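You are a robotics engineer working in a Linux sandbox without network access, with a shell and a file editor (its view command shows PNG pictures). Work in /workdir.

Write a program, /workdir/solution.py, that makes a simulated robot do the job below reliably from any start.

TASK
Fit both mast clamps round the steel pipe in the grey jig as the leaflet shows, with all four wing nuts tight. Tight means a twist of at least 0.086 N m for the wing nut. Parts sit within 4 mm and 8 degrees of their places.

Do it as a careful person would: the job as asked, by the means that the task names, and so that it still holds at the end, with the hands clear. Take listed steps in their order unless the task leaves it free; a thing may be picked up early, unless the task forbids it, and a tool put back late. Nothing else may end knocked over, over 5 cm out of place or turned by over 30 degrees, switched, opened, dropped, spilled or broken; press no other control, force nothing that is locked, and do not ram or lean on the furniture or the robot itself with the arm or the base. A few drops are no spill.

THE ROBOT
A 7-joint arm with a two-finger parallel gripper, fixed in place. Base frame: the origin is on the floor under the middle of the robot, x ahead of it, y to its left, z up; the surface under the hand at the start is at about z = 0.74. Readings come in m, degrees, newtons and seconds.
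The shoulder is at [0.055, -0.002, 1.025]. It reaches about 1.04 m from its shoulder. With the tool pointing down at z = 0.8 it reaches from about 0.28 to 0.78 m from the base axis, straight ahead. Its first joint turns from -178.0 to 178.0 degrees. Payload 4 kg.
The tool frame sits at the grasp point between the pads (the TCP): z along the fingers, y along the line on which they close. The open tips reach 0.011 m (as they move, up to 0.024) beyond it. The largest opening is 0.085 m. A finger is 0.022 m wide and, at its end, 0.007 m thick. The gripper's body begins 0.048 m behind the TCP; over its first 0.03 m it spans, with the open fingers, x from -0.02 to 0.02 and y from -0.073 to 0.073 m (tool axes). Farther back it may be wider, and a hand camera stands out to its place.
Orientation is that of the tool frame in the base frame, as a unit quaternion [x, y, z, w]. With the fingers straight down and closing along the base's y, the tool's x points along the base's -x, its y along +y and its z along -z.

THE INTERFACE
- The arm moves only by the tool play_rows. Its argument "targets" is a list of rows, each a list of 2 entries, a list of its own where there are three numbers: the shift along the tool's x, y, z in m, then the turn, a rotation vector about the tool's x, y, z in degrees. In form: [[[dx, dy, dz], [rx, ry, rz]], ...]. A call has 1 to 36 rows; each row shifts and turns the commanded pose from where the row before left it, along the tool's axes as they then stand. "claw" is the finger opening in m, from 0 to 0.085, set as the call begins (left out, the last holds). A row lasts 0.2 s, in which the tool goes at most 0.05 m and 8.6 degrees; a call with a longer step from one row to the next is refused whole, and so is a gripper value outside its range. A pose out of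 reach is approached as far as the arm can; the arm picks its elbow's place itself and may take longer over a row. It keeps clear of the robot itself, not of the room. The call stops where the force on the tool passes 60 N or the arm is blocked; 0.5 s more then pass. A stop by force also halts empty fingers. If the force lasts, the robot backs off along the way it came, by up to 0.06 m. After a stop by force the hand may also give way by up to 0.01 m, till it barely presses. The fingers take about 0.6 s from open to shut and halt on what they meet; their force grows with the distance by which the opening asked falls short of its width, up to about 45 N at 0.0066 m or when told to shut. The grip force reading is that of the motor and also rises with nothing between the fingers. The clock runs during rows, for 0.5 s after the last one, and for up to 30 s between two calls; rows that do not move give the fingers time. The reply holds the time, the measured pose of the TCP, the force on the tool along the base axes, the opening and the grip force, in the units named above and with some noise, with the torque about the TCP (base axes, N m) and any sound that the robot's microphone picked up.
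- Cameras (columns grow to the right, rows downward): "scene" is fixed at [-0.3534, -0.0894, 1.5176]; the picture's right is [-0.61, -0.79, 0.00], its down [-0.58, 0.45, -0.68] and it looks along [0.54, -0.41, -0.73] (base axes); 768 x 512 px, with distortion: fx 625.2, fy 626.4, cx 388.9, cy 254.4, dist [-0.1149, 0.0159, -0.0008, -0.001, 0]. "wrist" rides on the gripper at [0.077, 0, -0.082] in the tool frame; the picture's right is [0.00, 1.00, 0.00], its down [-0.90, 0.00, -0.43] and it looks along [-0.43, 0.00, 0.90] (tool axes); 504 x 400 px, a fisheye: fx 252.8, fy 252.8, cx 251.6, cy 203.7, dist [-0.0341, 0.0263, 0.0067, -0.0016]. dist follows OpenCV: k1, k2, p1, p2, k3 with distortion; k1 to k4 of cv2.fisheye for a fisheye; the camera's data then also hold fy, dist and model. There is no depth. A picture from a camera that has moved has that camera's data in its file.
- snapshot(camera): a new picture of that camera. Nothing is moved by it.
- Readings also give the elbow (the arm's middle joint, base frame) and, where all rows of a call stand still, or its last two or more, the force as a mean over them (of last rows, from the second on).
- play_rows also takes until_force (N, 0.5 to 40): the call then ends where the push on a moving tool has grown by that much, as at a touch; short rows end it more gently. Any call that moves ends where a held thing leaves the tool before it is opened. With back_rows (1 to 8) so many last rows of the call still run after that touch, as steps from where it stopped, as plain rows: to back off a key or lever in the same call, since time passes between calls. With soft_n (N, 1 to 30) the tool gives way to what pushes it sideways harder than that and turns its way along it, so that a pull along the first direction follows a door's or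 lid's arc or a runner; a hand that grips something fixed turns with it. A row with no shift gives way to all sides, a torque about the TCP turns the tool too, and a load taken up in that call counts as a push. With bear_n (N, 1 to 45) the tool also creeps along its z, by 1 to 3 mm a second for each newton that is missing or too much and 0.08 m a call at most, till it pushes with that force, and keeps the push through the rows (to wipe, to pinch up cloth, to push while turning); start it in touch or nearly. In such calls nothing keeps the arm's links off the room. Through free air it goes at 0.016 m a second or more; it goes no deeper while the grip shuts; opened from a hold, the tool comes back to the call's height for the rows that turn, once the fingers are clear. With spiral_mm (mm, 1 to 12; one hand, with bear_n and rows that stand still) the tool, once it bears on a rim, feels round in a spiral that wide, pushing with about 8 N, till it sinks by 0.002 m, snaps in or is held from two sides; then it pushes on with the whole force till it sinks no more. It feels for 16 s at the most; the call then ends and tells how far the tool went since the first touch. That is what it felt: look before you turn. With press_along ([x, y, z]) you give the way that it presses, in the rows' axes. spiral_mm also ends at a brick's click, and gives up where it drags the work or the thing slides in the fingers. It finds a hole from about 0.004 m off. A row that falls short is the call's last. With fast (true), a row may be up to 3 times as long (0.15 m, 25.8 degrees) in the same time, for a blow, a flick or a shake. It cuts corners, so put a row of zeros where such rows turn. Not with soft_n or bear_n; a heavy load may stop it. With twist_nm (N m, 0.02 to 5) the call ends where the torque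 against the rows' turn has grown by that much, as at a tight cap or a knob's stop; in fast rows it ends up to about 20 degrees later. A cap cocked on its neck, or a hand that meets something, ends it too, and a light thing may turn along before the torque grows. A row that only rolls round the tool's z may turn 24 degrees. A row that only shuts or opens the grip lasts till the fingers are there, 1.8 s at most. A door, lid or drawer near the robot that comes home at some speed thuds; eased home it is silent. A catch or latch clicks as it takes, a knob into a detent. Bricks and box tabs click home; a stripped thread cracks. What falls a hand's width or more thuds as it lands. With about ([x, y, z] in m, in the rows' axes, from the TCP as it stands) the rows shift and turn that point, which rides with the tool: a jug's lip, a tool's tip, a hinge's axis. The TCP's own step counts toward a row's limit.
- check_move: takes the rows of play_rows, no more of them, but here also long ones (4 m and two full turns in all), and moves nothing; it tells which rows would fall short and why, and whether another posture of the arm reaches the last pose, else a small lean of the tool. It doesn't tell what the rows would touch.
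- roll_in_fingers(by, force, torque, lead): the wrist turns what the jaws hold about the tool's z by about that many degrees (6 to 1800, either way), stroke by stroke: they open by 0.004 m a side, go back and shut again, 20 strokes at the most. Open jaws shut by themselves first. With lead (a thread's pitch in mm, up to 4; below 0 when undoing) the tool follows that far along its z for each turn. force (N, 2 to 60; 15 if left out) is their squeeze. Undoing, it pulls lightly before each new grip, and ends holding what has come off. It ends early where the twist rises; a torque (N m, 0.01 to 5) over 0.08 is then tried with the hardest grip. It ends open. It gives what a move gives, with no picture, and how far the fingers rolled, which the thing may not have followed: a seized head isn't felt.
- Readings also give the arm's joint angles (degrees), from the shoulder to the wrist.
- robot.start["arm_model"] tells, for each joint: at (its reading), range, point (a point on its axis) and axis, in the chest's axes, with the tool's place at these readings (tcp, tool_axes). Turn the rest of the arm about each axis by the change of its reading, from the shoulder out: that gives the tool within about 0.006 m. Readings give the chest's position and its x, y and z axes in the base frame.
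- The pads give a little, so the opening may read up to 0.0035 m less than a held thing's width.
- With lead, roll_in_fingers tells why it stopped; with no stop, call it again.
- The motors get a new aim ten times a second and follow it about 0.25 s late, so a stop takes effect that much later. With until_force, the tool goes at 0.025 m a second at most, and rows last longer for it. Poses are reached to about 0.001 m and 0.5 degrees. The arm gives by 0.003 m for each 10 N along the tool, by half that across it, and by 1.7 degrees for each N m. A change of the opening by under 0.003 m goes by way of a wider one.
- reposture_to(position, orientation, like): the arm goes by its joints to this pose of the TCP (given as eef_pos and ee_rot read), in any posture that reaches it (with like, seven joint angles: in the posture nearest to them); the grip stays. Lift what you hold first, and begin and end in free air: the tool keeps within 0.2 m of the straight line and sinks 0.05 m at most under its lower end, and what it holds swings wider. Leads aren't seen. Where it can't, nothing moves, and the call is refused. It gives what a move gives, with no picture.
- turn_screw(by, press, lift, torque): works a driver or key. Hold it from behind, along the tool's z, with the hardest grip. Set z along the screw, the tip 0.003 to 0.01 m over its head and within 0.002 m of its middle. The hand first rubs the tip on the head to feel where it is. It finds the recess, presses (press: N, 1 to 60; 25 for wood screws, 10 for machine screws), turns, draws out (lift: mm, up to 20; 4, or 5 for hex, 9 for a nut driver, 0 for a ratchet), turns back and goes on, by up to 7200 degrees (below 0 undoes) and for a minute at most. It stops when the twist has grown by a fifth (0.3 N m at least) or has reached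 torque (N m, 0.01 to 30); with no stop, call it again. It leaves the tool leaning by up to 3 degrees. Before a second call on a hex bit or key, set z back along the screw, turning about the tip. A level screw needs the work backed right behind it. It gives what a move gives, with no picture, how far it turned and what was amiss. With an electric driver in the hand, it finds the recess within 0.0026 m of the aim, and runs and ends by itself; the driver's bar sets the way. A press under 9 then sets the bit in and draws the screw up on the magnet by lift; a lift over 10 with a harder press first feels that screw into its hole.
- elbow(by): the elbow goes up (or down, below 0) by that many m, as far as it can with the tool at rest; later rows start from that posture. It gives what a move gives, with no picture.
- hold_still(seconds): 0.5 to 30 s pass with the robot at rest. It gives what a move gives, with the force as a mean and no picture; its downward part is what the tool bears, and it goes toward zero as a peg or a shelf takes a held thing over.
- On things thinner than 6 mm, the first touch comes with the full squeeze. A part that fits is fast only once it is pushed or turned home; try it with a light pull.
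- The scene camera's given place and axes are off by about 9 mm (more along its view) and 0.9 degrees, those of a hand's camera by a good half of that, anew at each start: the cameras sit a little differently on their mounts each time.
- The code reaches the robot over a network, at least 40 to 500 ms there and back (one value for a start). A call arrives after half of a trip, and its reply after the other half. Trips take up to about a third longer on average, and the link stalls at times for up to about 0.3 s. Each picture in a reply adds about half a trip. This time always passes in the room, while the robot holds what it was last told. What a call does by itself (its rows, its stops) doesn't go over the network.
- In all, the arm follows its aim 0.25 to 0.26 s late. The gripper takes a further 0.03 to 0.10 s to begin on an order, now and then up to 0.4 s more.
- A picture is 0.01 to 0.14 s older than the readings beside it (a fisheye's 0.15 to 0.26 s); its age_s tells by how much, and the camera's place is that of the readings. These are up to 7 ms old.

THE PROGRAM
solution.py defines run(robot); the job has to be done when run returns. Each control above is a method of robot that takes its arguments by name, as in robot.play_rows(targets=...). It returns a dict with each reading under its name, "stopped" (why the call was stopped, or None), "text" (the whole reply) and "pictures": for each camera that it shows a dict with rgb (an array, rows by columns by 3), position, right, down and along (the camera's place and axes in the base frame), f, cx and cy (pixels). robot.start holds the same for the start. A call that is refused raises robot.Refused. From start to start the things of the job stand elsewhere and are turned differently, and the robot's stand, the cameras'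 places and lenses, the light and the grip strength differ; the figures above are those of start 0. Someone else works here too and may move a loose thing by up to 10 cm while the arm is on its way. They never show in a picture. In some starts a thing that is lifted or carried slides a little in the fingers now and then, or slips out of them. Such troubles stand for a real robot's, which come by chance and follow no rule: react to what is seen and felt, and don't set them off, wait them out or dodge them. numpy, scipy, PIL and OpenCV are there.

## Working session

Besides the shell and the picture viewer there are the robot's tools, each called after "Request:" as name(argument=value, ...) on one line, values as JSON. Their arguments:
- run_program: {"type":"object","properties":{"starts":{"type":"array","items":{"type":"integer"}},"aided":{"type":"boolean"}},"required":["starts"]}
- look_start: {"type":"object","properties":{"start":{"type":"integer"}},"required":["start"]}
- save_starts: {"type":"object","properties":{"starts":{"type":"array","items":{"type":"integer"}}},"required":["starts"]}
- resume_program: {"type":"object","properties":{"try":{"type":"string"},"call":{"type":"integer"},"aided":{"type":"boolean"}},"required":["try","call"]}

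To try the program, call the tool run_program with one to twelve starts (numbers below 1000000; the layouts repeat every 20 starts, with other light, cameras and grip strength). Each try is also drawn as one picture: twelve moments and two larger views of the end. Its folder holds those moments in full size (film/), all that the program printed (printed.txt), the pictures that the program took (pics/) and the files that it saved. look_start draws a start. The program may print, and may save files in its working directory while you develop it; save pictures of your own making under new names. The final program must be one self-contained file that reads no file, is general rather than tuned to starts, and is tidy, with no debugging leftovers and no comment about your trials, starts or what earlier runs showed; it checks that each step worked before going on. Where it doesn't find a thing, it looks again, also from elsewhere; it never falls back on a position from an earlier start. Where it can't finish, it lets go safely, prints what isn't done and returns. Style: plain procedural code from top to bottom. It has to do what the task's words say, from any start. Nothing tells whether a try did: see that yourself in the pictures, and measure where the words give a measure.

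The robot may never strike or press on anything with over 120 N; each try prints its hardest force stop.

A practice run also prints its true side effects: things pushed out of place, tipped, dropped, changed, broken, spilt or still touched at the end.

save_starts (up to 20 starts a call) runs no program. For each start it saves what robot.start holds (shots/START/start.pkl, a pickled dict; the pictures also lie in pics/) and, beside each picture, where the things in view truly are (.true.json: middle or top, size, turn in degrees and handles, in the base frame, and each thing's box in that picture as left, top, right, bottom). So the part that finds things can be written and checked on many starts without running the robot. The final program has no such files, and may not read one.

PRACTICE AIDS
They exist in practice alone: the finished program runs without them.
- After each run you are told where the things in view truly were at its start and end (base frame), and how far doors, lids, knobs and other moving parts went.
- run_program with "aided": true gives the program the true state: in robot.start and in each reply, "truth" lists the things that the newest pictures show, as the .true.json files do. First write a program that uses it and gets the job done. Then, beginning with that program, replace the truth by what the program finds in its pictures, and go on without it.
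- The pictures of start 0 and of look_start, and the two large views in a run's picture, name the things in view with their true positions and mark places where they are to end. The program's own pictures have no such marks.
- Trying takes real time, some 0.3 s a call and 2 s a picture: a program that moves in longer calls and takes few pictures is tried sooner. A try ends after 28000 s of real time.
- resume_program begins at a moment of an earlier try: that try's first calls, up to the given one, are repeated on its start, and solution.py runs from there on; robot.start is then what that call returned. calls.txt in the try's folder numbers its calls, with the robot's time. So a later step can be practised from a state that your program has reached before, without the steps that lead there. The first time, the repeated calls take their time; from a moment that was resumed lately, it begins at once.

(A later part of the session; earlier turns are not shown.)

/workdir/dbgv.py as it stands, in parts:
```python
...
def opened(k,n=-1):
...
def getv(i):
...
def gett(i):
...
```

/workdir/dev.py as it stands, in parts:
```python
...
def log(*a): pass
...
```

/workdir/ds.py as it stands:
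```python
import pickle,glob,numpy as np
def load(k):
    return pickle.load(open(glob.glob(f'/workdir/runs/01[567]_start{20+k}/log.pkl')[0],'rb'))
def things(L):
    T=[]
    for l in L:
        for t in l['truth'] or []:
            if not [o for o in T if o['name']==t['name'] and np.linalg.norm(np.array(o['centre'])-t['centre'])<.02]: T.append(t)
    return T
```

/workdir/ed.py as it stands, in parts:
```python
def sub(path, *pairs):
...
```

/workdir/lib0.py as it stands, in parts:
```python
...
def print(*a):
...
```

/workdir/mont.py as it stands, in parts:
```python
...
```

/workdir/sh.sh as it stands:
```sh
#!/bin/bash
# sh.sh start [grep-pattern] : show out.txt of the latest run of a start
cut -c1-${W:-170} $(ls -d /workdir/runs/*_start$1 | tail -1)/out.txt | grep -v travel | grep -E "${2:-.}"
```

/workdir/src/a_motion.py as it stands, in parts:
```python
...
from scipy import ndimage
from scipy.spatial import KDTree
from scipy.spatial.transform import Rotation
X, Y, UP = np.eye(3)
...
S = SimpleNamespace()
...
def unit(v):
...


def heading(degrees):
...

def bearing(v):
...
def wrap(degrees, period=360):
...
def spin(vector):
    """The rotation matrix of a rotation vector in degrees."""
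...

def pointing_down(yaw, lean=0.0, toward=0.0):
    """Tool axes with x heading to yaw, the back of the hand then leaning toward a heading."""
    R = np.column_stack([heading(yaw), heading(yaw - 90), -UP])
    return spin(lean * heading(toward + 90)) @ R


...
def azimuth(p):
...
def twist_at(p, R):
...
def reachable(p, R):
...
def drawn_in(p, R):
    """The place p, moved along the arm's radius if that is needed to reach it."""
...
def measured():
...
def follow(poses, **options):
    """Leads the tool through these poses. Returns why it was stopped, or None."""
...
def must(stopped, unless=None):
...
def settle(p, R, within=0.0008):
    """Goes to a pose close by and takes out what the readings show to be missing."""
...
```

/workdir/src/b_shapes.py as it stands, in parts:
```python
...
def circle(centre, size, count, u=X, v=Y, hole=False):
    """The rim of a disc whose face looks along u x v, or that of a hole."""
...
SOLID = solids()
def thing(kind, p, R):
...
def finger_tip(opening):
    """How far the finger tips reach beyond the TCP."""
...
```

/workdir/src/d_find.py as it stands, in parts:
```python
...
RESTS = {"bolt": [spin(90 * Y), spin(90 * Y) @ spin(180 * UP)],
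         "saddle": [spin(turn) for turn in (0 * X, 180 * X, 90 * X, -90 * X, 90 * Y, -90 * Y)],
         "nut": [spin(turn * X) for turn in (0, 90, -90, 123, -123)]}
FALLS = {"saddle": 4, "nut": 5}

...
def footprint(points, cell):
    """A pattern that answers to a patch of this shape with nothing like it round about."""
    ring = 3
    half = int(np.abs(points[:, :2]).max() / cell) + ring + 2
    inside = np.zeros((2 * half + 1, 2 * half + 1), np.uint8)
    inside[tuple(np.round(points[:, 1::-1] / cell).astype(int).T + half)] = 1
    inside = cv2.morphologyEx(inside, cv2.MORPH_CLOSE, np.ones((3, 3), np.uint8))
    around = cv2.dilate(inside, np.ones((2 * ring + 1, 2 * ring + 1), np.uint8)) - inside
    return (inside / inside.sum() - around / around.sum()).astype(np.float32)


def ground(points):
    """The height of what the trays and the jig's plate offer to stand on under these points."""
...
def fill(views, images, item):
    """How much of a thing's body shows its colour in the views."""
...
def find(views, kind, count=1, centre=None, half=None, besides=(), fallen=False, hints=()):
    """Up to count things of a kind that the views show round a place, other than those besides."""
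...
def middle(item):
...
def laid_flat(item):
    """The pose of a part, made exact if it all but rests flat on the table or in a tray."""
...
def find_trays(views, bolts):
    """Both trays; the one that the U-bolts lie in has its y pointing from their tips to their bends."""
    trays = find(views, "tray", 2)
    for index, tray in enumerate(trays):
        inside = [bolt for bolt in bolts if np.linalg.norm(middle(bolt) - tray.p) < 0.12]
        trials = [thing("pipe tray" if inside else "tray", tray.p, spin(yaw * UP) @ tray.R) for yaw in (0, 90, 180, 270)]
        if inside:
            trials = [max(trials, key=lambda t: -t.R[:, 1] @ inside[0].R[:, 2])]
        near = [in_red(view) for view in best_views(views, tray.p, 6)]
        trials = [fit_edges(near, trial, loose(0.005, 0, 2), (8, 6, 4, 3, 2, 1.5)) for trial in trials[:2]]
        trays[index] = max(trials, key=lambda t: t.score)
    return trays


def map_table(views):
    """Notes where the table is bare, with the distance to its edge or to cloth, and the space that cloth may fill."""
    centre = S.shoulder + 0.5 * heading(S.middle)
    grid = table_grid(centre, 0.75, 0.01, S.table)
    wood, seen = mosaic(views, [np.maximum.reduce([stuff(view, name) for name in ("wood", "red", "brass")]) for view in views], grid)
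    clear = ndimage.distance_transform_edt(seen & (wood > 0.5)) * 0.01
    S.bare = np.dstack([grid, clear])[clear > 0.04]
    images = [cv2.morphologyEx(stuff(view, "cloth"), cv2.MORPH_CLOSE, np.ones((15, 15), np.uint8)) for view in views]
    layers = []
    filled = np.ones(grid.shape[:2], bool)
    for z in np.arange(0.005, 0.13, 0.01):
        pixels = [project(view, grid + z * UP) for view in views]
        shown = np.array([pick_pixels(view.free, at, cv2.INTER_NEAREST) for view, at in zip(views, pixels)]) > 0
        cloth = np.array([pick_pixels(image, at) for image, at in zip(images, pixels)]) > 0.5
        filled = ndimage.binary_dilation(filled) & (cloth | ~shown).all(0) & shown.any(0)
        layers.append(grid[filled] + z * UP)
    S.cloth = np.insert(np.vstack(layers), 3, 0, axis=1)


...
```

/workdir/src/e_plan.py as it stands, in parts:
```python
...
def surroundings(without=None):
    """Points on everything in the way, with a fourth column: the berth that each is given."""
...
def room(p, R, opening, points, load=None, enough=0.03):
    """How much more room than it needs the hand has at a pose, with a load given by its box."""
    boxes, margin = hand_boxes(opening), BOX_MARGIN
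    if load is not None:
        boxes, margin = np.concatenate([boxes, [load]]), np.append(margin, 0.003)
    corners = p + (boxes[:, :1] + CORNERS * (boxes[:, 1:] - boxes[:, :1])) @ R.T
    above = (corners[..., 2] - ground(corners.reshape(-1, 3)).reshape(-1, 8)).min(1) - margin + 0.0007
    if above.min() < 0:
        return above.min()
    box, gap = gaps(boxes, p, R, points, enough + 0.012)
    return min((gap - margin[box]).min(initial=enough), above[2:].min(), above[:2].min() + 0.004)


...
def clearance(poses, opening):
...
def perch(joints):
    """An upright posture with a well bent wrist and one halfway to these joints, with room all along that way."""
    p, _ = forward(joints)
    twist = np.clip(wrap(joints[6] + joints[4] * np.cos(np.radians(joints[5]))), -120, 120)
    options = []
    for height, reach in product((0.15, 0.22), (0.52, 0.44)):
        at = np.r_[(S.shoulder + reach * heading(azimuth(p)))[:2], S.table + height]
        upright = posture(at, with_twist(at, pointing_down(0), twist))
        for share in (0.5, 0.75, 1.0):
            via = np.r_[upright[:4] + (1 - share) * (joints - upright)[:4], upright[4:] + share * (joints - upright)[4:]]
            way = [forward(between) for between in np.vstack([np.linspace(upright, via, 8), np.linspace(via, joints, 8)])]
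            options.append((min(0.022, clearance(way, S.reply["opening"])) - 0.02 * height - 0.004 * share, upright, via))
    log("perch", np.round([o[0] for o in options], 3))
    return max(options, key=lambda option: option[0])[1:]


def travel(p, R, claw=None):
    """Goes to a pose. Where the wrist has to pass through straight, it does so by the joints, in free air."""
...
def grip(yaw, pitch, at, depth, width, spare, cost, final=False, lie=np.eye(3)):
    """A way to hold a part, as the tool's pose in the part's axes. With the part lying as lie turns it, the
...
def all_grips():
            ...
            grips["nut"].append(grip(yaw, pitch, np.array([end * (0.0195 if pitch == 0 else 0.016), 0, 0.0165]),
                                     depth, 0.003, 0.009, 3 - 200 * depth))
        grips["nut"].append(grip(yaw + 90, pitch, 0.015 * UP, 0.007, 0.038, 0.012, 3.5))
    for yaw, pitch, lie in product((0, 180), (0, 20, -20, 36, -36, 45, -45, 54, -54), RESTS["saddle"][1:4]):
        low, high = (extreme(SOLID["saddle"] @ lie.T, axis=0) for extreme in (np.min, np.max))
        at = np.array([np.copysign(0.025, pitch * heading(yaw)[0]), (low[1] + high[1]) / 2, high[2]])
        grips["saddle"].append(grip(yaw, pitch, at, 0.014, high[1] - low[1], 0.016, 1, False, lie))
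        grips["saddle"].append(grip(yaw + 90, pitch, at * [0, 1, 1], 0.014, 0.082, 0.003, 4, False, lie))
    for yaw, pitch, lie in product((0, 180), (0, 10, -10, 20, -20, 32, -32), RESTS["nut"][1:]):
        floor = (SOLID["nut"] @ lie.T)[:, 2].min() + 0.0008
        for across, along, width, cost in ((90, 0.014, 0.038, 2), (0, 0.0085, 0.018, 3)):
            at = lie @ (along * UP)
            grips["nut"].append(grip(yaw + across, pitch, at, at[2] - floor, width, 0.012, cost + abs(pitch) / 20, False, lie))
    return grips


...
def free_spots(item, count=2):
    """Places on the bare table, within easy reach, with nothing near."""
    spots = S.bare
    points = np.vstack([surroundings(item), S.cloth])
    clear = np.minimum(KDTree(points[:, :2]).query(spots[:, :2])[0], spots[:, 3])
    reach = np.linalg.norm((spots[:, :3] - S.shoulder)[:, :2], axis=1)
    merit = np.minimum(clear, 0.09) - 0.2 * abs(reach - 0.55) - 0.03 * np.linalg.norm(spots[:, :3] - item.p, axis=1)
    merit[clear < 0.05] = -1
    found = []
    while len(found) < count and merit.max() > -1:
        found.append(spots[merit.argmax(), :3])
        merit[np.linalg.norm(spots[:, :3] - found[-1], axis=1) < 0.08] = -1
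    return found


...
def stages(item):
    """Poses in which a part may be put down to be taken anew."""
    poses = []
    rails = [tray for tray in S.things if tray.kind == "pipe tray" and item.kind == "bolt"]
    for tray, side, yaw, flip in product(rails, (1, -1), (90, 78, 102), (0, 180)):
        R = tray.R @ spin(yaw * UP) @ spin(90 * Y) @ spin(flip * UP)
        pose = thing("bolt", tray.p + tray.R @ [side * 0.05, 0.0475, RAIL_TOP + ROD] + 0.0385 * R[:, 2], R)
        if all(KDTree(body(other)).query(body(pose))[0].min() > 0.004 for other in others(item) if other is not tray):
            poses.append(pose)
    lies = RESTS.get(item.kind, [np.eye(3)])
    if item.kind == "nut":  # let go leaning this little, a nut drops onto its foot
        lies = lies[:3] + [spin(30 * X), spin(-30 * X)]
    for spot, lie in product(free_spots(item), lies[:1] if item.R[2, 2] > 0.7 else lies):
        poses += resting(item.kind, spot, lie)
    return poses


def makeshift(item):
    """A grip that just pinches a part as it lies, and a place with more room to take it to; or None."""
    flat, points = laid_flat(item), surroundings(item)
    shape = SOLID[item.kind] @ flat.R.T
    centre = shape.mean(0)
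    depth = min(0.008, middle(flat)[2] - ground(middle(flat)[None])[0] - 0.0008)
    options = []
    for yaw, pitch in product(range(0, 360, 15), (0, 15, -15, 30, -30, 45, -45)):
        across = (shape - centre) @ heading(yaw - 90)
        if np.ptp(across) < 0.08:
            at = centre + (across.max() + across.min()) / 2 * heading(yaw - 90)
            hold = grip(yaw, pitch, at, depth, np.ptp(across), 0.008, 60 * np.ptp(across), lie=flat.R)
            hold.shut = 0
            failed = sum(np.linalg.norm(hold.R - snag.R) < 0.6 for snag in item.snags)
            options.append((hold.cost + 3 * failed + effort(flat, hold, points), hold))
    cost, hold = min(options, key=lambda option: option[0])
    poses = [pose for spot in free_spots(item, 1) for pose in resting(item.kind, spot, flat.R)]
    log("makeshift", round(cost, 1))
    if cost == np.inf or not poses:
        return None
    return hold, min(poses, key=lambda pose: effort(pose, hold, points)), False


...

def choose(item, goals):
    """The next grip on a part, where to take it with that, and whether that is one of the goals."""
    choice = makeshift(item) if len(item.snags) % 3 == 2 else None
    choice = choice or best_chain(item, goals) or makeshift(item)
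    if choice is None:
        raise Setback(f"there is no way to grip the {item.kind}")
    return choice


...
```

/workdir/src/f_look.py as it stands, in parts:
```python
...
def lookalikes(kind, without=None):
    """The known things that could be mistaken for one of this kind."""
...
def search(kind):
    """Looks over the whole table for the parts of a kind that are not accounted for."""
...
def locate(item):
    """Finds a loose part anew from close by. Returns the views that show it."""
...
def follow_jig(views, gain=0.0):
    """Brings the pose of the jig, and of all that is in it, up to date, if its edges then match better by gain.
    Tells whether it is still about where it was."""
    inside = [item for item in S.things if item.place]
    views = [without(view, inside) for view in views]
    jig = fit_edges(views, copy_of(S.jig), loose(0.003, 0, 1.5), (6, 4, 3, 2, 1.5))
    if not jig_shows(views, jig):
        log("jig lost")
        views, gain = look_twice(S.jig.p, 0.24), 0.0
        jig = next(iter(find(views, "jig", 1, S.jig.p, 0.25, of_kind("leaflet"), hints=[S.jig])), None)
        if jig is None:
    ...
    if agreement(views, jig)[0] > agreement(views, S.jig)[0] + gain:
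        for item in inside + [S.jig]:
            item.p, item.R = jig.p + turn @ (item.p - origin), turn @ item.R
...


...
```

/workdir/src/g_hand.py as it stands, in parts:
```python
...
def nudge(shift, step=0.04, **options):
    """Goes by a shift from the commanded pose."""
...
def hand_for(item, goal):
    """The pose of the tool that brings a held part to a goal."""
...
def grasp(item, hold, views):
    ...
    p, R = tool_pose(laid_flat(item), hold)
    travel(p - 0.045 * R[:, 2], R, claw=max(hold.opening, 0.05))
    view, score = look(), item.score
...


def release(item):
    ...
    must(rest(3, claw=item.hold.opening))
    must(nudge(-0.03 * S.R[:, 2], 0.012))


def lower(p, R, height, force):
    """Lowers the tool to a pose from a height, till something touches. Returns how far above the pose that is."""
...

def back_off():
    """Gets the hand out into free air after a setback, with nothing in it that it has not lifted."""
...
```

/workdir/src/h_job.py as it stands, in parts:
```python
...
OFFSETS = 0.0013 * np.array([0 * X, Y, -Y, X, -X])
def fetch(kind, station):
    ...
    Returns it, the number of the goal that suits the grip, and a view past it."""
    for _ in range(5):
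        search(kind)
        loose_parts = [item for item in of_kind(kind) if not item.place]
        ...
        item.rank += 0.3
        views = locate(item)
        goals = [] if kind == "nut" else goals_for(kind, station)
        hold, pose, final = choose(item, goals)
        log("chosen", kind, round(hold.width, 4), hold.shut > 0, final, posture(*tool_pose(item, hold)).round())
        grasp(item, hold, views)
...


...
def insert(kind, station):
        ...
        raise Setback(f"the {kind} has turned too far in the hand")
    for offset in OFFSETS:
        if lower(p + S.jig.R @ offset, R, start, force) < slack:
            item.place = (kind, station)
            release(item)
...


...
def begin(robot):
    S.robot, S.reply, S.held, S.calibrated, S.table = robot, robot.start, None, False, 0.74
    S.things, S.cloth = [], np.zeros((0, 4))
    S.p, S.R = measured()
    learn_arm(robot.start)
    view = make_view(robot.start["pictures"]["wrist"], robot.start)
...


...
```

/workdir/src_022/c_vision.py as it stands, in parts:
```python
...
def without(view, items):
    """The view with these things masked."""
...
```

```bash
cd /workdir; for s in 70 76; do W=190 ./sh.sh $s 'located|no way' | grep -B1 'no way' | head -4; done; for s in 72 78 80; do echo $s; W=190 ./sh.sh $s 'tilt 1[78]' | head -3; done; cat dev.py | head -40
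python - <<'E'
from dbgv import *
for k in (70,76):
    L=opened(k); 
    for t in S.things:
        if t.kind=='nut' and not t.place: print(k,((middle(t)-S.jig.p)@S.jig.R*1e3).round(), (t.R[:,2]@S.jig.R).round(2))
E
```

```text
488 p46 located bolt [0.5492 0.1918 0.7505] [-1.   -0.05  0.04] 0.57 [0.72 0.68] vs [ 3.1 -1.1 -7.8] tilt 68
488 p46 SETBACK there is no way to grip the bolt
1518 p141 located nut [0.567 0.164 0.752] [ 0.   -0.83 -0.56] 0.58 [0.66 0.66] vs [ 0.2  0.  -0.4] tilt 123
1518 p141 SETBACK there is no way to grip the nut
1539 p145 located nut [0.5671 0.1642 0.7515] [-0.   -0.83 -0.56] 0.59 [0.67 0.67] vs [ 0.3  0.2 -0.9] tilt 123
1539 p145 SETBACK there is no way to grip the nut
72
634 p76 located saddle [0.6146 0.1001 0.7408] [-0.01  0.03 -1.  ] 0.62 [0.79 0.81] vs [ 0.4 -0.3  0.8] tilt 180
644 p78 located saddle [0.6144 0.1005 0.7418] [ 0.    0.04 -1.  ] 0.76 [0.89 0.87] vs [0.3 0.  1.8] tilt 180
664 p79 before grip saddle 0.84 0.76 vs [0.3 0.1 1.8] tilt 180
78
437 p51 located saddle [ 0.4694 -0.1953  0.7565] [0.07 0.06 1.  ] 0.56 [0.72 0.  ] vs [11.   5.6 -7.4] tilt 180
447 p53 located saddle [ 0.4582 -0.2009  0.7479] [-0.05  0.14  0.99] 0.65 [0.74 0.73] vs [ -1.9   0.5 -15.9] tilt 180
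455 p54 before grip saddle 0.72 0.56 vs [ -1.2   0.6 -19.2] tilt 180
80
899 p84 located nut [-0.0087 -0.6117  0.7431] [ 0.   -0.01  1.  ] 0.36 [0.45 0.45] vs [-4.8 -8.7  2.6] tilt 180
912 p86 located nut [-0.0045 -0.6043  0.7441] [-0.01  0.    1.  ] 0.38 [0.57 0.37] vs [-0.4 -1.3  3.6] tilt 180
924 p88 located nut [-0.0037 -0.6037  0.7492] [0.   0.01 1.  ] 0.38 [0.53 0.47] vs [ 0.4 -0.8  8.7] tilt 180
import glob,os
_src=''.join(open(f).read() for f in sorted(glob.glob('/workdir/src/[a-z]_*.py')))
exec(compile(_src,'solution_parts','exec'))
from ds import *
from mont import mont
np.set_printoptions(suppress=True,precision=2,linewidth=180)
def note(*a): pass
def keep(*a): pass
def log(*a): pass
def begin(L):
    pic,r=L[0]['pic'],L[0]['r']; S.calibrated=False
    v=make_view(pic,r); S.mount=np.r_[v.axes.T@v.tool@[.077,0,-.082],0,0,0]; learn_arm(pickle.load(open('/workdir/shots/0/start.pkl','rb')))
def mv(l): return mask_hand(make_view(l['pic'],l['r']))
def draw(view,items,scale=3,size=None,edges=None):
    im=cv2.resize(view.lens['rgb'],None,fx=scale,fy=scale,interpolation=cv2.INTER_CUBIC).copy()
    for it in items:
        px=outline(view,it,EDGES[it.kind] if edges is None else edges)[1]
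        for q in (px+.5)*scale-.5: cv2.circle(im,tuple(np.round(q).astype(int)),1,(0,255,255),-1)
    if size:
        c=np.round(px.mean(0)*scale).astype(int); im=np.pad(im,((size,size),(size,size),(0,0))); c=np.clip(c,0,[504*scale,400*scale]); im=im[c[1]+size//2:c[1]+size//2+size,c[0]+size//2:c[0]+size//2+size]
    return im
def true_thing(t):
    c=np.array(t['centre']); n=t['name']; y=t.get('yaw',0)
    if 'jig' in n: return thing('jig',[c[0],c[1],.74],spin(y*UP))
    if n=='wing nut': return thing('nut',c-.0095*UP,spin(y*UP))
    if n=='pipe saddle': return thing('saddle',c+.012*UP,spin((y+90)*UP))
    if n=='short steel pipe': return thing('pipe',c,spin(y*UP))
    if n=='u-bolt': z=-heading(y); return thing('bolt',c+.0385*z,np.column_stack([UP,np.cross(z,UP),z]))
    if 'tray' in n: return thing('pipe tray' if 'pipe' in n else 'tray',[c[0],c[1],.74],spin(y*UP))
def keep_trials(t): S.trials = t
76 [-87. -66.   7.] [-0.13  0.81 -0.57]
```

```bash
cd /workdir; grep -n -B4 "blocked" runs/027_start72/rows.txt | cut -c1-330 | head -24; python - <<'E'
from dbgv import *
for k in (70,71,72,73,74,75,76,77,78,80,81,82):
    L=opened(k); b=S.bare
    az=np.array([wrap(azimuth(p[:3])-S.middle) for p in b]); r=np.linalg.norm((b[:,:3]-S.shoulder)[:,:2],axis=1); ok=(r<.7)&(r>.4)&(b[:,3]>.06)
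    print(k,round(S.middle),'jig',round(wrap(azimuth(S.jig.p)-S.middle)),'bare az',az[ok].min().round(),az[ok].max().round(),'x',b[:,0].min().round(2),b[:,0].max().round(2),'y',b[:,1].min().round(2),b[:,1].max().round(2),[round(wrap(azimuth(t.p)-S.middle)) for t in S.things if 'tray' in t.kind])
E
```

```text
494-    735.8 rows 5 {} [0.4936, -0.3536, 0.8119] e [-0.   0.   0.9] [ 0.   0.1 -0.1] F [-0.1, -0.1, -1.5] [-0.01, -0.01, 0.02] op 0.0282 q [-46  43  14 107 -79  41 -52] [-56  43   0 106 -72  32 -56] 
495-    736.8 rows 1 {} [0.4935, -0.3535, 0.8116] e [-0.1  0.1  0.6] [-0.1  0.1 -0.1] F [-0.2, 0.4, -1.3] [0.05, 0.02, 0.0] op 0.0282 q [-46  43  14 107 -79  41 -52] [-56  43   0 106 -72  32 -56] mean force: [-0.21, 0.31, -0.55]
496-hold saddle 0.0282 0.67 0.83 [-1.8  0.   2.8] [ 0.  -2.9  0. ] vs [0.4 0.3 0.6] tilt 180
497-travel 32 0.0112 -0.0077 top 0.83
498:    743.3 rows 33 {} [0.4374, -0.3845, 0.8333] e [40.8 49.3 27.4] [-12.1  -4.   76.1] F [-0.9, -0.4, -0.9] [0.02, 0.09, -0.01] op 0.0282 q [-71  51  -4  88 -48  61  62] [-69  51   0  88 -51  63  63] the wrist leant on something, up to 66 N | hardest press of base, trunk or arm so far: 66 N | stops so far: 1 | stopped in row 
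499:SETBACK a move was stopped: stopped in row 22: the arm was blocked (hand on something outside); the commanded pose is now the measured one
--
541-    812.8 rows 1 {} [0.4938, -0.355, 0.8114] e [-0.5 -1.   0.4] [ 0.3 -0.  -0.3] F [-0.2, -0.3, -1.4] [-0.04, -0.02, 0.04] op 0.028 q [-71  46 -23 106 -53  18 -70] [-55  43   0 107 -74  32 -55] mean force: [-0.01, 0.04, -0.5] | hardest press of base, trunk or arm so far: 66 N | stops so far: 1
542-hold saddle 0.028 0.25 0.82 [-1.6  0.1 -1.4] [ 0.  -1.3  0. ] vs [-1.3 -0.2 -0.6] tilt 180
543-    814.8 elbow [0.494, -0.3549, 0.8115] e [-0.3 -0.9  0.5] [ 0.3 -0.  -0.3] F [0.5, -0.3, -0.4] [0.01, -0.01, 0.01] op 0.028 q [-66  44 -16 107 -62  22 -63] [-55  43   0 107 -74  32 -55] out of reach, approached as far as the arm can: row 1 | hardest press of base, trunk or arm so far: 66 N | stops so far: 1
544-travel 32 0.0139 -0.005 top 0.83
545:    819.9 rows 33 {} [0.4344, -0.3989, 0.8313] e [37.8 34.9 25.4] [-12.   -3.9  76.2] F [-1.4, 5.0, -0.2] [-0.3, -0.04, -0.3] op 0.028 q [-91  60 -40  84 -14  51  37] [-70  52   0  85 -50  65  62] the forearm leant on something, up to 46 N | hardest press of base, trunk or arm so far: 66 N | stops so far: 2 | stopped in row 
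546:SETBACK a move was stopped: stopped in row 22: the arm was blocked (forearm on something outside); the commanded pose is now the measured one
--
596-perch [0.017 0.016 0.015 0.017 0.016 0.015 0.016 0.015 0.014 0.016 0.015 0.014]
597-    910.2 reposture [-41.  38.   9.  95. -37.  51. -87.] [0.4916, -0.2858, 0.8589] e [0. 0. 0.] [0. 0. 0.] F [-0.6, -1.2, -0.8] [0.03, -0.02, 0.01] op 0.0279 q [-40  38  11  95 -38  52 -87] [-47  38   0  95 -30  48 -93] hardest press of base, trunk or arm so far: 66 N | stops so far: 2
598-    913.0 reposture [ -39.   37.    0.   85.   -0.   59. -114.] [0.4646, -0.3272, 0.8904] e [0. 0. 0.] [0. 0. 0.] F [0.2, -0.6, -2.1] [0.02, -0.05, -0.01] op 0.0279 q [ -38   37    1   84   -1   59 -113] [ -39   37    0   84    0   59 -114] hardest press of base, trunk or arm so far: 66 N | stops so far: 2
599-travel 30 0.03 0.019 top 0.89
600:    918.5 rows 31 {} [0.4352, -0.3673, 0.8638] e [38.6 66.5 57.9] [-10.3 -19.2  72.1] F [0.5, -1.1, -0.7] [0.03, 0.03, -0.01] op 0.0279 q [-86  56 -47  80   5  61  20] [-63  47   0  81 -35  68  50] the forearm leant on something, up to 64 N | hardest press of base, trunk or arm so far: 66 N | stops so far: 3 | stopped in row
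601:SETBACK a move was stopped: stopped in row 20: the arm was blocked; the commanded pose is now the measured one
--
645-    995.5 rows 5 {} [0.4956, -0.3553, 0.8121] e [-0.7 -1.6  0.6] [ 0.2  0.3 -0.3] F [-0.1, -0.2, 0.0] [0.0, -0.02, -0.02] op 0.0281 q [-62  44 -11 107 -67  25 -60] [-55  43   0 107 -74  31 -56] hardest press of base, trunk or arm so far: 66 N | stops so far: 3
646-    996.5 rows 1 {} [0.4957, -0.3553, 0.8119] e [-0.6 -1.6  0.4] [ 0.2  0.1 -0.4] F [-0.5, 0.2, -0.6] [0.0, -0.01, 0.01] op 0.0281 q [-62  44 -11 106 -67  25 -60] [-55  43   0 107 -74  31 -55] mean force: [0.22, -0.31, -0.93] | hardest press of base, trunk or arm so far: 66 N | stops so far: 3
647-hold saddle 0.0281 0.58 0.82 [-2.1  0.   2.2] [-0.  -2.8 -0. ] vs [-0.4 -0.3 -0.2] tilt 180
70 -17 jig 8 bare az -43.0 74.0 x 0.38 1.21 y -0.9 0.6 [29, -20]
71 -4 jig 5 bare az -51.0 60.0 x 0.43 1.17 y -0.72 0.71 [32, -21]
72 33 jig -6 bare az -91.0 32.0 x 0.33 1.13 y -0.48 0.97 [-42, 11]
73 23 jig -11 bare az -81.0 38.0 x 0.38 1.23 y -0.55 0.95 [-37, 14]
74 47 jig 13 bare az -61.0 57.0 x -0.26 1.15 y -0.19 1.12 [31, -21]
75 -5 jig 9 bare az -41.0 50.0 x 0.52 1.25 y -0.74 0.71 [-18, 26]
76 10 jig 18 bare az -68.0 55.0 x 0.33 1.18 y -0.66 0.84 [-19, 33]
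77 3 jig -4 bare az -62.0 58.0 x 0.38 1.09 y -0.73 0.77 [-30, 26]
78 -15 jig 2 bare az -45.0 76.0 x 0.37 1.2 y -0.88 0.62 [-19, 34]
80 -66 jig -13 bare az -77.0 31.0 x -0.49 0.88 y -1.21 -0.38 [-41, 8]
81 -5 jig -4 bare az -46.0 54.0 x 0.48 1.2 y -0.79 0.64 [21, -24]
82 -9 jig -8 bare az -47.0 64.0 x 0.43 1.19 y -0.83 0.67 [-23, 27]
```

View /workdir/runs/027_start72/film.png

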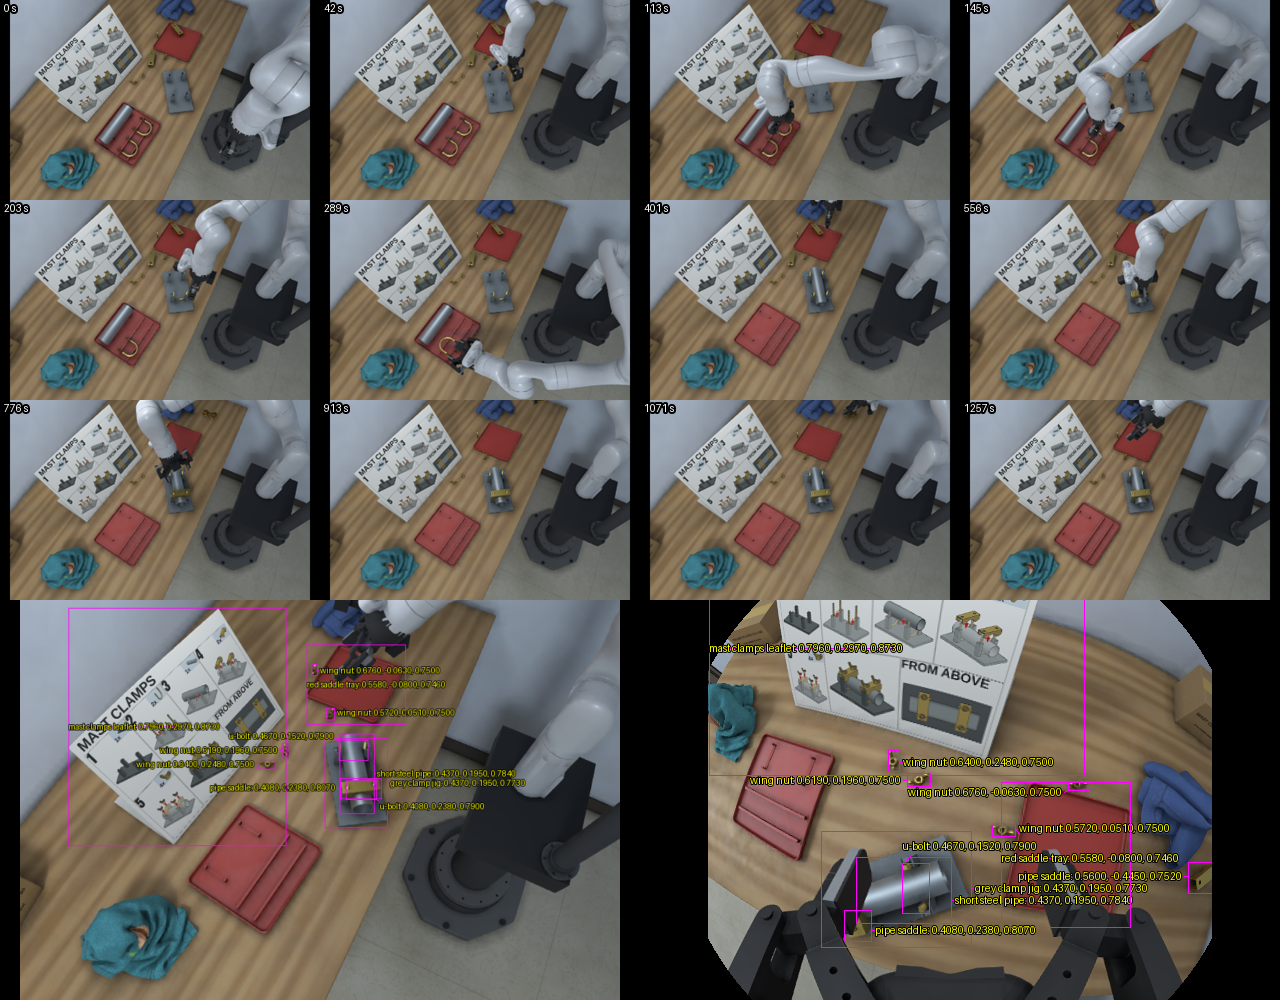

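```bash
cd /workdir; cat > t29.py <<'E'
from dbgv import *
import re,sys
from scipy.spatial import ConvexHull
for d in sorted(sum([glob.glob(f'runs/{r}_start*') for r in sys.argv[1:]],[])):
    vars(S).update(pickle.load(open(d+'/log.pkl','rb'))['S'])
    H=ConvexHull(S.bare[:,:2]).equations
    inside=lambda p:-(H[:,:2]@p[:2]+H[:,2]).max()+.04
    held=None; o={}
    for l in open(d+'/rows.txt'):
        if l.startswith('hold'): held=l.split()[1]
        if l.startswith(('lowered','touch','SETB')): held=None
        m=re.search(r'\[([-\d.]+), ([-\d.]+), ([-\d.]+)\] e ',l)
        if m and held:
            p=np.array([float(x) for x in m.groups()]); o.setdefault(held,[]).append((inside(p),p[2]-.74))
    print(d[5:],'jig %.0f'%(inside(S.jig.p)*100),' '.join('%s edge %.0f(z%.0f) top %.0f'%(k,min(v)[0]*100,min(v)[1]*100,max(x[1] for x in v)*100) for k,v in o.items()))
E
python t29.py 026 025; grep -h travel runs/026*/out.txt | head -0; grep -h DROPPED runs/027_start8[12]/out.txt runs/027_start74/out.txt
```

```text
025_start63 jig 15 nut edge 19(z15) top 30
025_start64 jig 18 nut edge -3(z15) top 30
025_start68 jig 17 nut edge 18(z15) top 28
026_start42 jig 13 bolt edge 8(z17) top 67 pipe edge 9(z14) top 15 saddle edge 0(z15) top 15 nut edge 6(z15) top 15
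026_start53 jig 19 bolt edge 8(z15) top 26 pipe edge 15(z14) top 14 saddle edge 14(z11) top 15 nut edge 8(z3) top 15
026_start54 jig 14 bolt edge 7(z15) top 17 pipe edge 10(z14) top 14 saddle edge 14(z11) top 15 nut edge 11(z12) top 15
026_start55 jig 17 bolt edge 4(z6) top 22 pipe edge 13(z14) top 14 saddle edge 12(z15) top 15 nut edge 11(z6) top 15
026_start56 jig 17 bolt edge 13(z15) top 33 pipe edge 18(z14) top 15 saddle edge 11(z8) top 15 nut edge 12(z6) top 15
026_start57 jig 20 bolt edge 11(z15) top 24 pipe edge 19(z14) top 14 saddle edge 10(z8) top 15 nut edge 9(z6) top 15
026_start58 jig 25 bolt edge 9(z6) top 63 pipe edge 25(z13) top 15 saddle edge 20(z15) top 15 nut edge 12(z6) top 14
026_start59 jig 17 bolt edge 12(z13) top 27 pipe edge 13(z14) top 14 saddle edge 12(z11) top 15 nut edge 12(z11) top 15
187 p18 DROPPED bolt jig frame [220.  92. 111.]
464 p56 DROPPED bolt jig frame [267. 192. 112.]
260 p22 DROPPED bolt jig frame [  59. -277.  111.]
633 p48 DROPPED bolt jig frame [ 186. -279.  177.]
446 p50 DROPPED pipe jig frame [-42.  45. 133.]
```

```bash
cd /workdir; for s in 42 58; do grep -n -B7 -A5 -E '\[[-0-9.]+, [-0-9.]+, 1\.[34][0-9]*\] e' runs/026_start$s/rows.txt | cut -c1-230 | sed -E 's/ e \[.* op / op /' | head -22; echo; done
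```

```text
185-    315.9 rows 3 {'claw': 0.055} [0.5468, 0.2278, 0.7687] op 0.0649 q [ 45  60   3 132 -34 -67  -9] [ 43  60   0 131 -35 -69  -6] mean force: [-0.2, 0.2
186-    317.6 rows 5 {} [0.544, 0.2299, 0.8048] op 0.0649 q [ 46  54   4 133 -35 -63  -6] [ 44  54   0 133 -36 -65  -3] 
187-    318.6 rows 1 {} [0.5438, 0.2298, 0.8043] op 0.0649 q [ 46  54   4 133 -35 -63  -6] [ 44  54   0 133 -37 -65  -3] mean force: [0.12, 0.09, -0.74]
188-hold bolt 0.0649 0.88 0.91 [ 0.3 -0.2 -1.2] [-0.   0.8  0. ] vs [-0.1 -0.6 -0.6] tilt 90
189-    321.1 rows 5 {} [0.5457, 0.23, 0.8444] op 0.0649 q [ 46  46   4 134 -37 -58  -2] [ 43  46   0 134 -38 -59   2] 
190-perch [-0.031 -0.009 -0.008 -0.024 -0.009  0.01  -0.015 -0.01   0.014 -0.009  0.006  0.014]
191-    323.7 reposture [ 36.  39.   2. 106. -37. -58.  -2.] [0.7355, 0.2713, 1.0791] op 0.0649 q [ 36  39   3 106 -37 -58  -2] [ 34  39   0 106 -37 -59   0] 
192:    326.0 reposture [ 25.  32.   0.  78. -37. -58.  -2.] [0.8029, 0.1797, 1.409] op 0.0649 q [ 26  32   1  78 -37 -57  -2] [ 25  32   0  78 -37 -57  -1] 
193-    329.2 reposture [ 26.  32.   0.  78. -25. -15.  -8.] [0.8195, 0.322, 1.2348] op 0.0649 q [ 26  32   1  78 -25 -14  -8] [ 25  32   0  78 -27 -15  -6] 
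194-    332.4 reposture [ 25.  32.   0.  78. -12.  27. -15.] [0.7055, 0.3391, 1.0442] op 0.0649 q [ 26  32   2  78 -14  28 -13] [ 25  32   0  78 -12  27 -15] 
195-    335.5 reposture [ 25.  32.   0.  78.   0.  70. -21.] [0.5299, 0.2237, 0.9602] op 0.0649 q [ 26  32   1  78   0  70 -21] [ 26  33   0  78   0  70 -21] 
196-travel 12 0.0218 0.019 top 0.958
197-    338.9 rows 13 {} [0.5584, -0.1652, 0.9085] op 0.0649 q [-18  61   8  38  -8 111  -3] [-20  61   0  38  -3 110  -6] 

169-    294.6 rows 3 {'claw': 0.055} [0.4932, 0.2055, 0.7645] op 0.0649 q [ 24  53 -17 139 -29 -62   8] [ 37  51   0 140 -22 -56  -6] mean force: [0.0, -0.8
170-    296.5 rows 5 {} [0.4939, 0.2062, 0.7997] op 0.0649 q [ 24  46 -17 140 -32 -55  11] [ 37  44   0 140 -23 -50  -3] 
171-    297.5 rows 1 {} [0.494, 0.2061, 0.7993] op 0.0649 q [ 24  46 -17 140 -32 -56  11] [ 37  44   0 140 -23 -50  -3] mean force: [-0.26, 0.36, -0.75]
172-hold bolt 0.0649 0.87 0.91 [ 1.5 -0.2 -1.2] [-0.   0.1  0. ] vs [-1.8 -0.9  0.4] tilt 90
173-    300.1 rows 5 {} [0.4949, 0.2052, 0.8386] op 0.0649 q [ 22  37 -18 139 -36 -48  15] [ 37  36   0 140 -27 -42   2] 
174-perch [-0.005 -0.009 -0.01  -0.002 -0.009  0.005  0.005 -0.008  0.014  0.012 -0.     0.014]
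175-    303.1 reposture [ 24.  35.  -9. 109. -36. -48.  15.] [0.7268, 0.2459, 1.0516] op 0.0649 q [ 23  35 -10 109 -36 -48  16] [ 30  34   0 109 -35 -44  10] 
176:    305.5 reposture [ 25.  32.   0.  78. -36. -48.  15.] [0.8232, 0.2104, 1.3687] op 0.0649 q [ 25  32   0  78 -36 -48  15] [ 25  32   0  78 -36 -48  15] 
177-    308.5 reposture [ 25.  32.   0.  78. -24.  -9.   7.] [0.8112, 0.3324, 1.2015] op 0.0649 q [ 25  32   0  78 -25  -9   8] [ 25  32   0  78 -25  -9   8] 
178-    311.5 reposture [ 25.  32.   0.  78. -12.  30.  -1.] [0.6931, 0.3362, 1.032] op 0.0649 q [ 26  32   1  78 -13  30   0] [ 25  32   0  78 -12  30  -1] 
179-    314.5 reposture [25. 32.  0. 78.  0. 69. -9.] [0.5294, 0.2227, 0.961] op 0.0649 q [25 32  0 78  0 70 -9] [25 32  0 78  0 70 -9] 
180-travel 21 0.0209 0.019 top 0.961
181-    319.9 rows 22 {} [0.5915, -0.1878, 0.9097] op 0.0649 q [-34  62  11  47 -43 104 -46] [-37  62   0  46 -35 101 -50] 
```

```bash
cd /workdir; cp -r src src_027; PYTHONPATH=. python - <<'E'
from ed import *
sub('src/a_motion.py',("from scipy.spatial import KDTree","from scipy.spatial import ConvexHull, KDTree"),
('''def pointing_down(''','''def inside(hull, points):
    """How far points lie inside a convex outline on the floor, given by the equations of its sides."""
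    return -(points[..., :2] @ hull[:, :2].T + hull[:, 2]).max(-1)


def pointing_down('''))
sub('src/d_find.py',("(0, 90, -90, 123, -123)]}","(0, 90, -90, 123, -123, 180)]}"),('"nut": 5}','"nut": 6}'),
('''    """Notes where the table is bare, with the distance to its edge or to cloth, and the space that cloth may fill."""
''','''    """Notes where the table is bare, with the distance to its edge or to cloth, and the space that cloth may fill.
    Walls may stand anywhere beyond the table and the robot's own place."""
'''),
('''    S.bare = np.dstack([grid, clear])[clear > 0.04]
''','''    S.bare = np.dstack([grid, clear])[clear > 0.04]
    S.top = ConvexHull(S.bare[:, :2]).equations
    S.space = ConvexHull(np.vstack([S.bare[:, :2], circle(S.shoulder, 0.42, 12)[:, :2]])).equations
'''))
sub('src/e_plan.py',
('''    above = (corners[..., 2] - ground(corners.reshape(-1, 3)).reshape(-1, 8)).min(1) - margin + 0.0007
''','''    above = corners[..., 2] - ground(corners.reshape(-1, 3)).reshape(-1, 8)
    above = np.minimum(above, inside(S.space, corners) + 0.02).min(1) - margin + 0.0007
'''),
('''    for height, reach in product((0.15, 0.22), (0.52, 0.44)):
''','''    for height, reach in product((0.15, 0.22, 0.29), (0.58, 0.51, 0.44)):
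'''),
("for share in (0.5, 0.75, 1.0):","for share in (0.5, 0.65, 0.8, 1.0):"),
('''            options.append((min(0.022, clearance(way, S.reply["opening"])) - 0.02 * height - 0.004 * share, upright, via))
''','''            fall = max(at[2] - S.table + 2 * max(0, 0.06 - inside(S.top, at)) for at, _ in way)
            options.append((min(0.018, clearance(way, S.reply["opening"])) - 0.025 * fall, upright, via))
'''),
('''    """An upright posture with a well bent wrist and one halfway to these joints, with room all along that way."""''',
'''    """An upright posture with a well bent wrist and one halfway to these joints. That way has room all along,
    and keeps low and over the table as far as it can."""'''),
('''    for yaw, pitch, lie in product((0, 180), (0, 10, -10, 20, -20, 32, -32), RESTS["nut"][1:]):
        floor = (SOLID["nut"] @ lie.T)[:, 2].min() + 0.0008
        for across, along, width, cost in ((90, 0.014, 0.038, 2), (0, 0.0085, 0.018, 3)):
            at = lie @ (along * UP)
            grips["nut"].append(grip(yaw + across, pitch, at, at[2] - floor, width, 0.012, cost + abs(pitch) / 20, False, lie))
''',''),
('''    if item.kind == "nut":  # let go leaning this little, a nut drops onto its foot
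        lies = lies[:3] + [spin(30 * X), spin(-30 * X)]
''',''),
('''    merit = np.minimum(clear, 0.09) - 0.2 * abs(reach - 0.55) - 0.03 * np.linalg.norm(spots[:, :3] - item.p, axis=1)
''','''    aside = np.linalg.norm(spots[:, :3] - S.jig.p, axis=1) + np.linalg.norm(spots[:, :3] - item.p, axis=1)
    merit = np.minimum(clear, 0.09) - 0.2 * abs(reach - 0.55) - 0.03 * aside
'''),
('''    for yaw, pitch in product(range(0, 360, 15), (0, 15, -15, 30, -30, 45, -45)):
        across = (shape - centre) @ heading(yaw - 90)
        if np.ptp(across) < 0.08:
            at = centre + (across.max() + across.min()) / 2 * heading(yaw - 90)
            hold = grip(yaw, pitch, at, depth, np.ptp(across), 0.008, 60 * np.ptp(across), lie=flat.R)
''','''    for yaw, pitch, along in product(range(0, 360, 15), (0, 15, -15, 30, -30, 45, -45), (0, 0.006, -0.006)):
        across = (shape - centre) @ heading(yaw - 90)
        if np.ptp(across) < 0.08:
            at = centre + (across.max() + across.min()) / 2 * heading(yaw - 90) + along * heading(yaw)
            hold = grip(yaw, pitch, at, depth, np.ptp(across), 0.008, 60 * np.ptp(across) + 300 * abs(along), lie=flat.R)
'''),
('''    choice = makeshift(item) if len(item.snags) % 3 == 2 else None
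''','''    choice = makeshift(item) if len(item.snags) % 3 == 2 or toppled(item) else None
'''),
('''def choose(item, goals):''','''def toppled(item):
    return item.kind == "nut" and item.R[2, 2] < 0.7


def choose(item, goals):'''))
sub('src/f_look.py',("    inside = [item for item in S.things if item.place]\n    views = [without(view, inside) for view in views]","    parts = [item for item in S.things if item.place]\n    views = [without(view, parts) for view in views]"),("for item in inside + [S.jig]","for item in parts + [S.jig]"))
sub('src/d_find.py',("        inside = [bolt for bolt in bolts if","        held = [bolt for bolt in bolts if"),('"pipe tray" if inside else','"pipe tray" if held else'),("        if inside:\n","        if held:\n"),("@ inside[0].R","@ held[0].R"),
('''    inside = np.zeros((2 * half + 1, 2 * half + 1), np.uint8)
    inside[tuple(''','''    patch = np.zeros((2 * half + 1, 2 * half + 1), np.uint8)
    patch[tuple('''),("    inside = cv2.morphologyEx(inside,","    patch = cv2.morphologyEx(patch,"),("cv2.dilate(inside, np.ones((2 * ring + 1, 2 * ring + 1), np.uint8)) - inside","cv2.dilate(patch, np.ones((2 * ring + 1, 2 * ring + 1), np.uint8)) - patch"),("(inside / inside.sum()","(patch / patch.sum()"))
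sub('src/g_hand.py',("    travel(p - 0.045 * R[:, 2], R, claw","    travel(drawn_in(p - 0.045 * R[:, 2], R), R, claw"),
("    must(nudge(-0.03 * S.R[:, 2], 0.012))\n",'    must(nudge(-0.03 * S.R[:, 2], 0.012), "fell short")\n'),
('''def back_off():''','''def roll_over(nut):
    """Rolls a toppled nut a step towards standing on its foot, by drawing a finger tip over its hub.
    Tells whether there was room for that."""
    flat = laid_flat(nut)
    foot, way = -flat.R[:, 2], unit(np.cross(flat.R[:, 0], UP))
    way = way if way @ foot >= 0 else -way
    p = flat.p + 0.008 * ((foot @ way) * UP - foot[2] * way) + 0.004 * way + finger_tip(0) * UP
    R = min((pointing_down(bearing(way) + yaw) for yaw in (90, -90)), key=lambda R: abs(twist_at(p, R)))
    end = np.r_[(p + 0.018 * way)[:2], ground(flat.p[None])[0] + finger_tip(0) + 0.002]
    if flat is nut or not all(reachable(at, R) and room(at, R, 0, surroundings(nut)) > 0 for at in (p + 0.02 * UP, p, end)):
        return False
    travel(p + 0.02 * UP, R, claw=0)
    settle(p, R, 0.0006)
    steps = np.r_[np.zeros(5), np.arange(0.0005, 0.0136, 0.0005)]
    stopped = follow([(S.p + step * way, S.R) for step in steps], bear_n=3.5)
    S.p, nut.p = np.r_[S.p[:2], measured()[0][2]], nut.p + 0.008 * way
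    must(stopped, "fell short")
    must(nudge(0.004 * way + 0.001 * UP, 0.002))
    must(nudge(0.03 * UP, 0.01))
    log("rolled")
    return True


def back_off():'''))
sub('src/h_job.py',("    for _ in range(5):\n        search","    for _ in range(8):\n        search"),
('''        views = locate(item)
''','''        views = locate(item)
        if toppled(item) and roll_over(item):
            continue
'''),
('''    for offset in OFFSETS:
        if lower(p + S.jig.R @ offset, R, start, force) < slack:
''','''    for offset, yaw in [(0 * X, yaw) for yaw in (0, 3, -3)] + [(offset, 0) for offset in OFFSETS[1:]]:
        p, R = hand_for(item, thing(kind, goal.p + S.jig.R @ offset, spin(yaw * UP) @ goal.R))
        if lower(p, R, start, force) < slack:
'''),
('''    S.things, S.cloth = [], np.zeros((0, 4))
    S.p''','''    S.things, S.cloth = [], np.zeros((0, 4))
    S.top = S.space = -UP[None]
    S.p'''))
E
grep -n "inside" src/[a-z]_*.py | cut -c1-150
cat >> dbgv.py <<'E'
_opened=opened
def opened(k,n=-1):
    L=_opened(k,n)
    S.top = ConvexHull(S.bare[:, :2]).equations
    S.space = ConvexHull(np.vstack([S.bare[:, :2], circle(S.shoulder, 0.42, 12)[:, :2]])).equations
    return L
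E
cat > t30.py <<'E'
from dbgv import *
L=opened(80)
for a,b in ((83,84),(85,86),(87,88)):
    S.mount=L[b]['mount']; S.things=[t for t in gett(b) if t.kind!='nut' or np.linalg.norm(t.p[:2]-[0,-.6])>.05]
    V=[getv(a),getv(b)]
    f=find(V,'nut',1,np.array([-.004,-.603,.75]),.06,lookalikes('nut'),True)
    print([(t.p.round(4),t.R[2].round(2),round(t.merit,2)) for t in f],[(round(t.R[2,2],1),round(t.merit,2)) for t in sorted(S.trials,key=lambda t:-t.merit)[:5]])
E
python t30.py; (python t27.py 53 54 > o1.txt & python t27.py 55 56 > o2.txt; wait; cat o1.txt o2.txt)
```

```text
src/a_motion.py:54:def inside(hull, points):
src/a_motion.py:55:    """How far points lie inside a convex outline on the floor, given by the equations of its sides."""
src/c_vision.py:29:    """Marks the pixels that show the room: inside the lens's circle and not covered by the hand."""
src/e_plan.py:37:    above = np.minimum(above, inside(S.space, corners) + 0.02).min(1) - margin + 0.0007
src/e_plan.py:104:            fall = max(at[2] - S.table + 2 * max(0, 0.06 - inside(S.top, at)) for at, _ in way)
[(array([-0.  , -0.6 ,  0.76]), array([-0.01, -0.  , -1.  ]), np.float64(0.46))] [(np.float64(-1.0), np.float64(0.46)), (np.float64(1.0), np.float64(0.37)), (np.float64(-0.5), np.float64(0.25)), (np.float64(0.0), np.float64(0.24)), (np.float64(-0.6), np.float64(0.23))]
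[(array([-0.  , -0.6 ,  0.76]), array([-0.01, -0.01, -1.  ]), np.float64(0.53))] [(np.float64(-1.0), np.float64(0.53)), (np.float64(1.0), np.float64(0.39)), (np.float64(-0.6), np.float64(0.21)), (np.float64(-0.6), np.float64(0.2)), (np.float64(-0.2), np.float64(0.19))]
[(array([-0.  , -0.6 ,  0.76]), array([-0.01, -0.02, -1.  ]), np.float64(0.52))] [(np.float64(-1.0), np.float64(0.52)), (np.float64(1.0), np.float64(0.34)), (np.float64(-0.7), np.float64(0.22)), (np.float64(-0.2), np.float64(0.2)), (np.float64(-0.5), np.float64(0.19))]
53 3 [46. 85.] regular False makeshift w23 t14 2.5s
53 0 [ 57. -77.] regular True makeshift w15 t0 3.7s
53 3 [-6. 29.] regular False makeshift None 2.8s
53 3 [-103.   68.] regular False makeshift w37 t0 1.3s
53 3 [ 3. 41.] regular False makeshift None 1.9s
53 4 [116.  69.] regular False makeshift w31 t0 1.3s
53 1 [-50. -85.] regular False makeshift w20 t0 1.6s
53 0 [ 7. 70.] regular True makeshift w37 t15 1.0s
53 2 [ 68. -67.] regular False makeshift w38 t0 1.2s
53 0 [ 72. -83.] regular True makeshift w15 t0 2.9s
54 1 [-89.  72.] regular False makeshift w34 t0 1.2s
54 1 [-6. 36.] regular False makeshift None 2.3s
54 1 [-110.  -80.] regular False makeshift w21 t0 2.3s
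54 0 [-115.  -79.] regular True makeshift w15 t0 2.7s
54 1 [ 53. -69.] regular False makeshift w30 t15 0.8s
54 4 [ 88. -72.] regular False makeshift w30 t0 0.9s
54 3 [97. 27.] regular False makeshift w38 t29 1.5s
54 0 [-13.  45.] regular False makeshift None 2.7s
54 0 [28. 43.] regular False makeshift None 2.9s
54 2 [-19.  24.] regular False makeshift None 1.7s
55 4 [107. -73.] regular False makeshift w35 t0 1.3s
55 4 [-106.  -81.] regular False makeshift w30 t0 0.9s
55 3 [ 23. -39.] regular False makeshift None 1.8s
55 2 [ 77. -77.] regular False makeshift w31 t0 1.3s
55 0 [14. 84.] regular True makeshift w37 t15 2.3s
55 3 [ 26. -22.] regular False makeshift None 1.9s
55 4 [ 16. -83.] regular False makeshift w34 t0 1.1s
55 3 [ 52. -82.] regular False makeshift w26 t0 2.1s
55 3 [-0. 78.] regular False makeshift w23 t14 1.6s
55 1 [-76. -39.] regular False makeshift None 1.5s
56 1 [-116.   82.] regular False makeshift w23 t0 1.6s
56 3 [81. 74.] regular False makeshift w23 t14 0.9s
56 1 [118.  41.] regular False makeshift w33 t0 1.0s
56 2 [-117.   70.] regular False makeshift w21 t0 1.1s
56 0 [ 68. -77.] regular True makeshift w15 t15 2.3s
56 4 [ -0. -38.] regular False makeshift None 2.1s
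56 1 [ 37. -77.] regular False makeshift w21 t15 1.5s
56 1 [-46.  85.] regular False makeshift w20 t0 1.7s
56 4 [ 93. -69.] regular False makeshift w27 t0 0.7s
56 2 [-79. -79.] regular False makeshift w25 t0 1.7s
```

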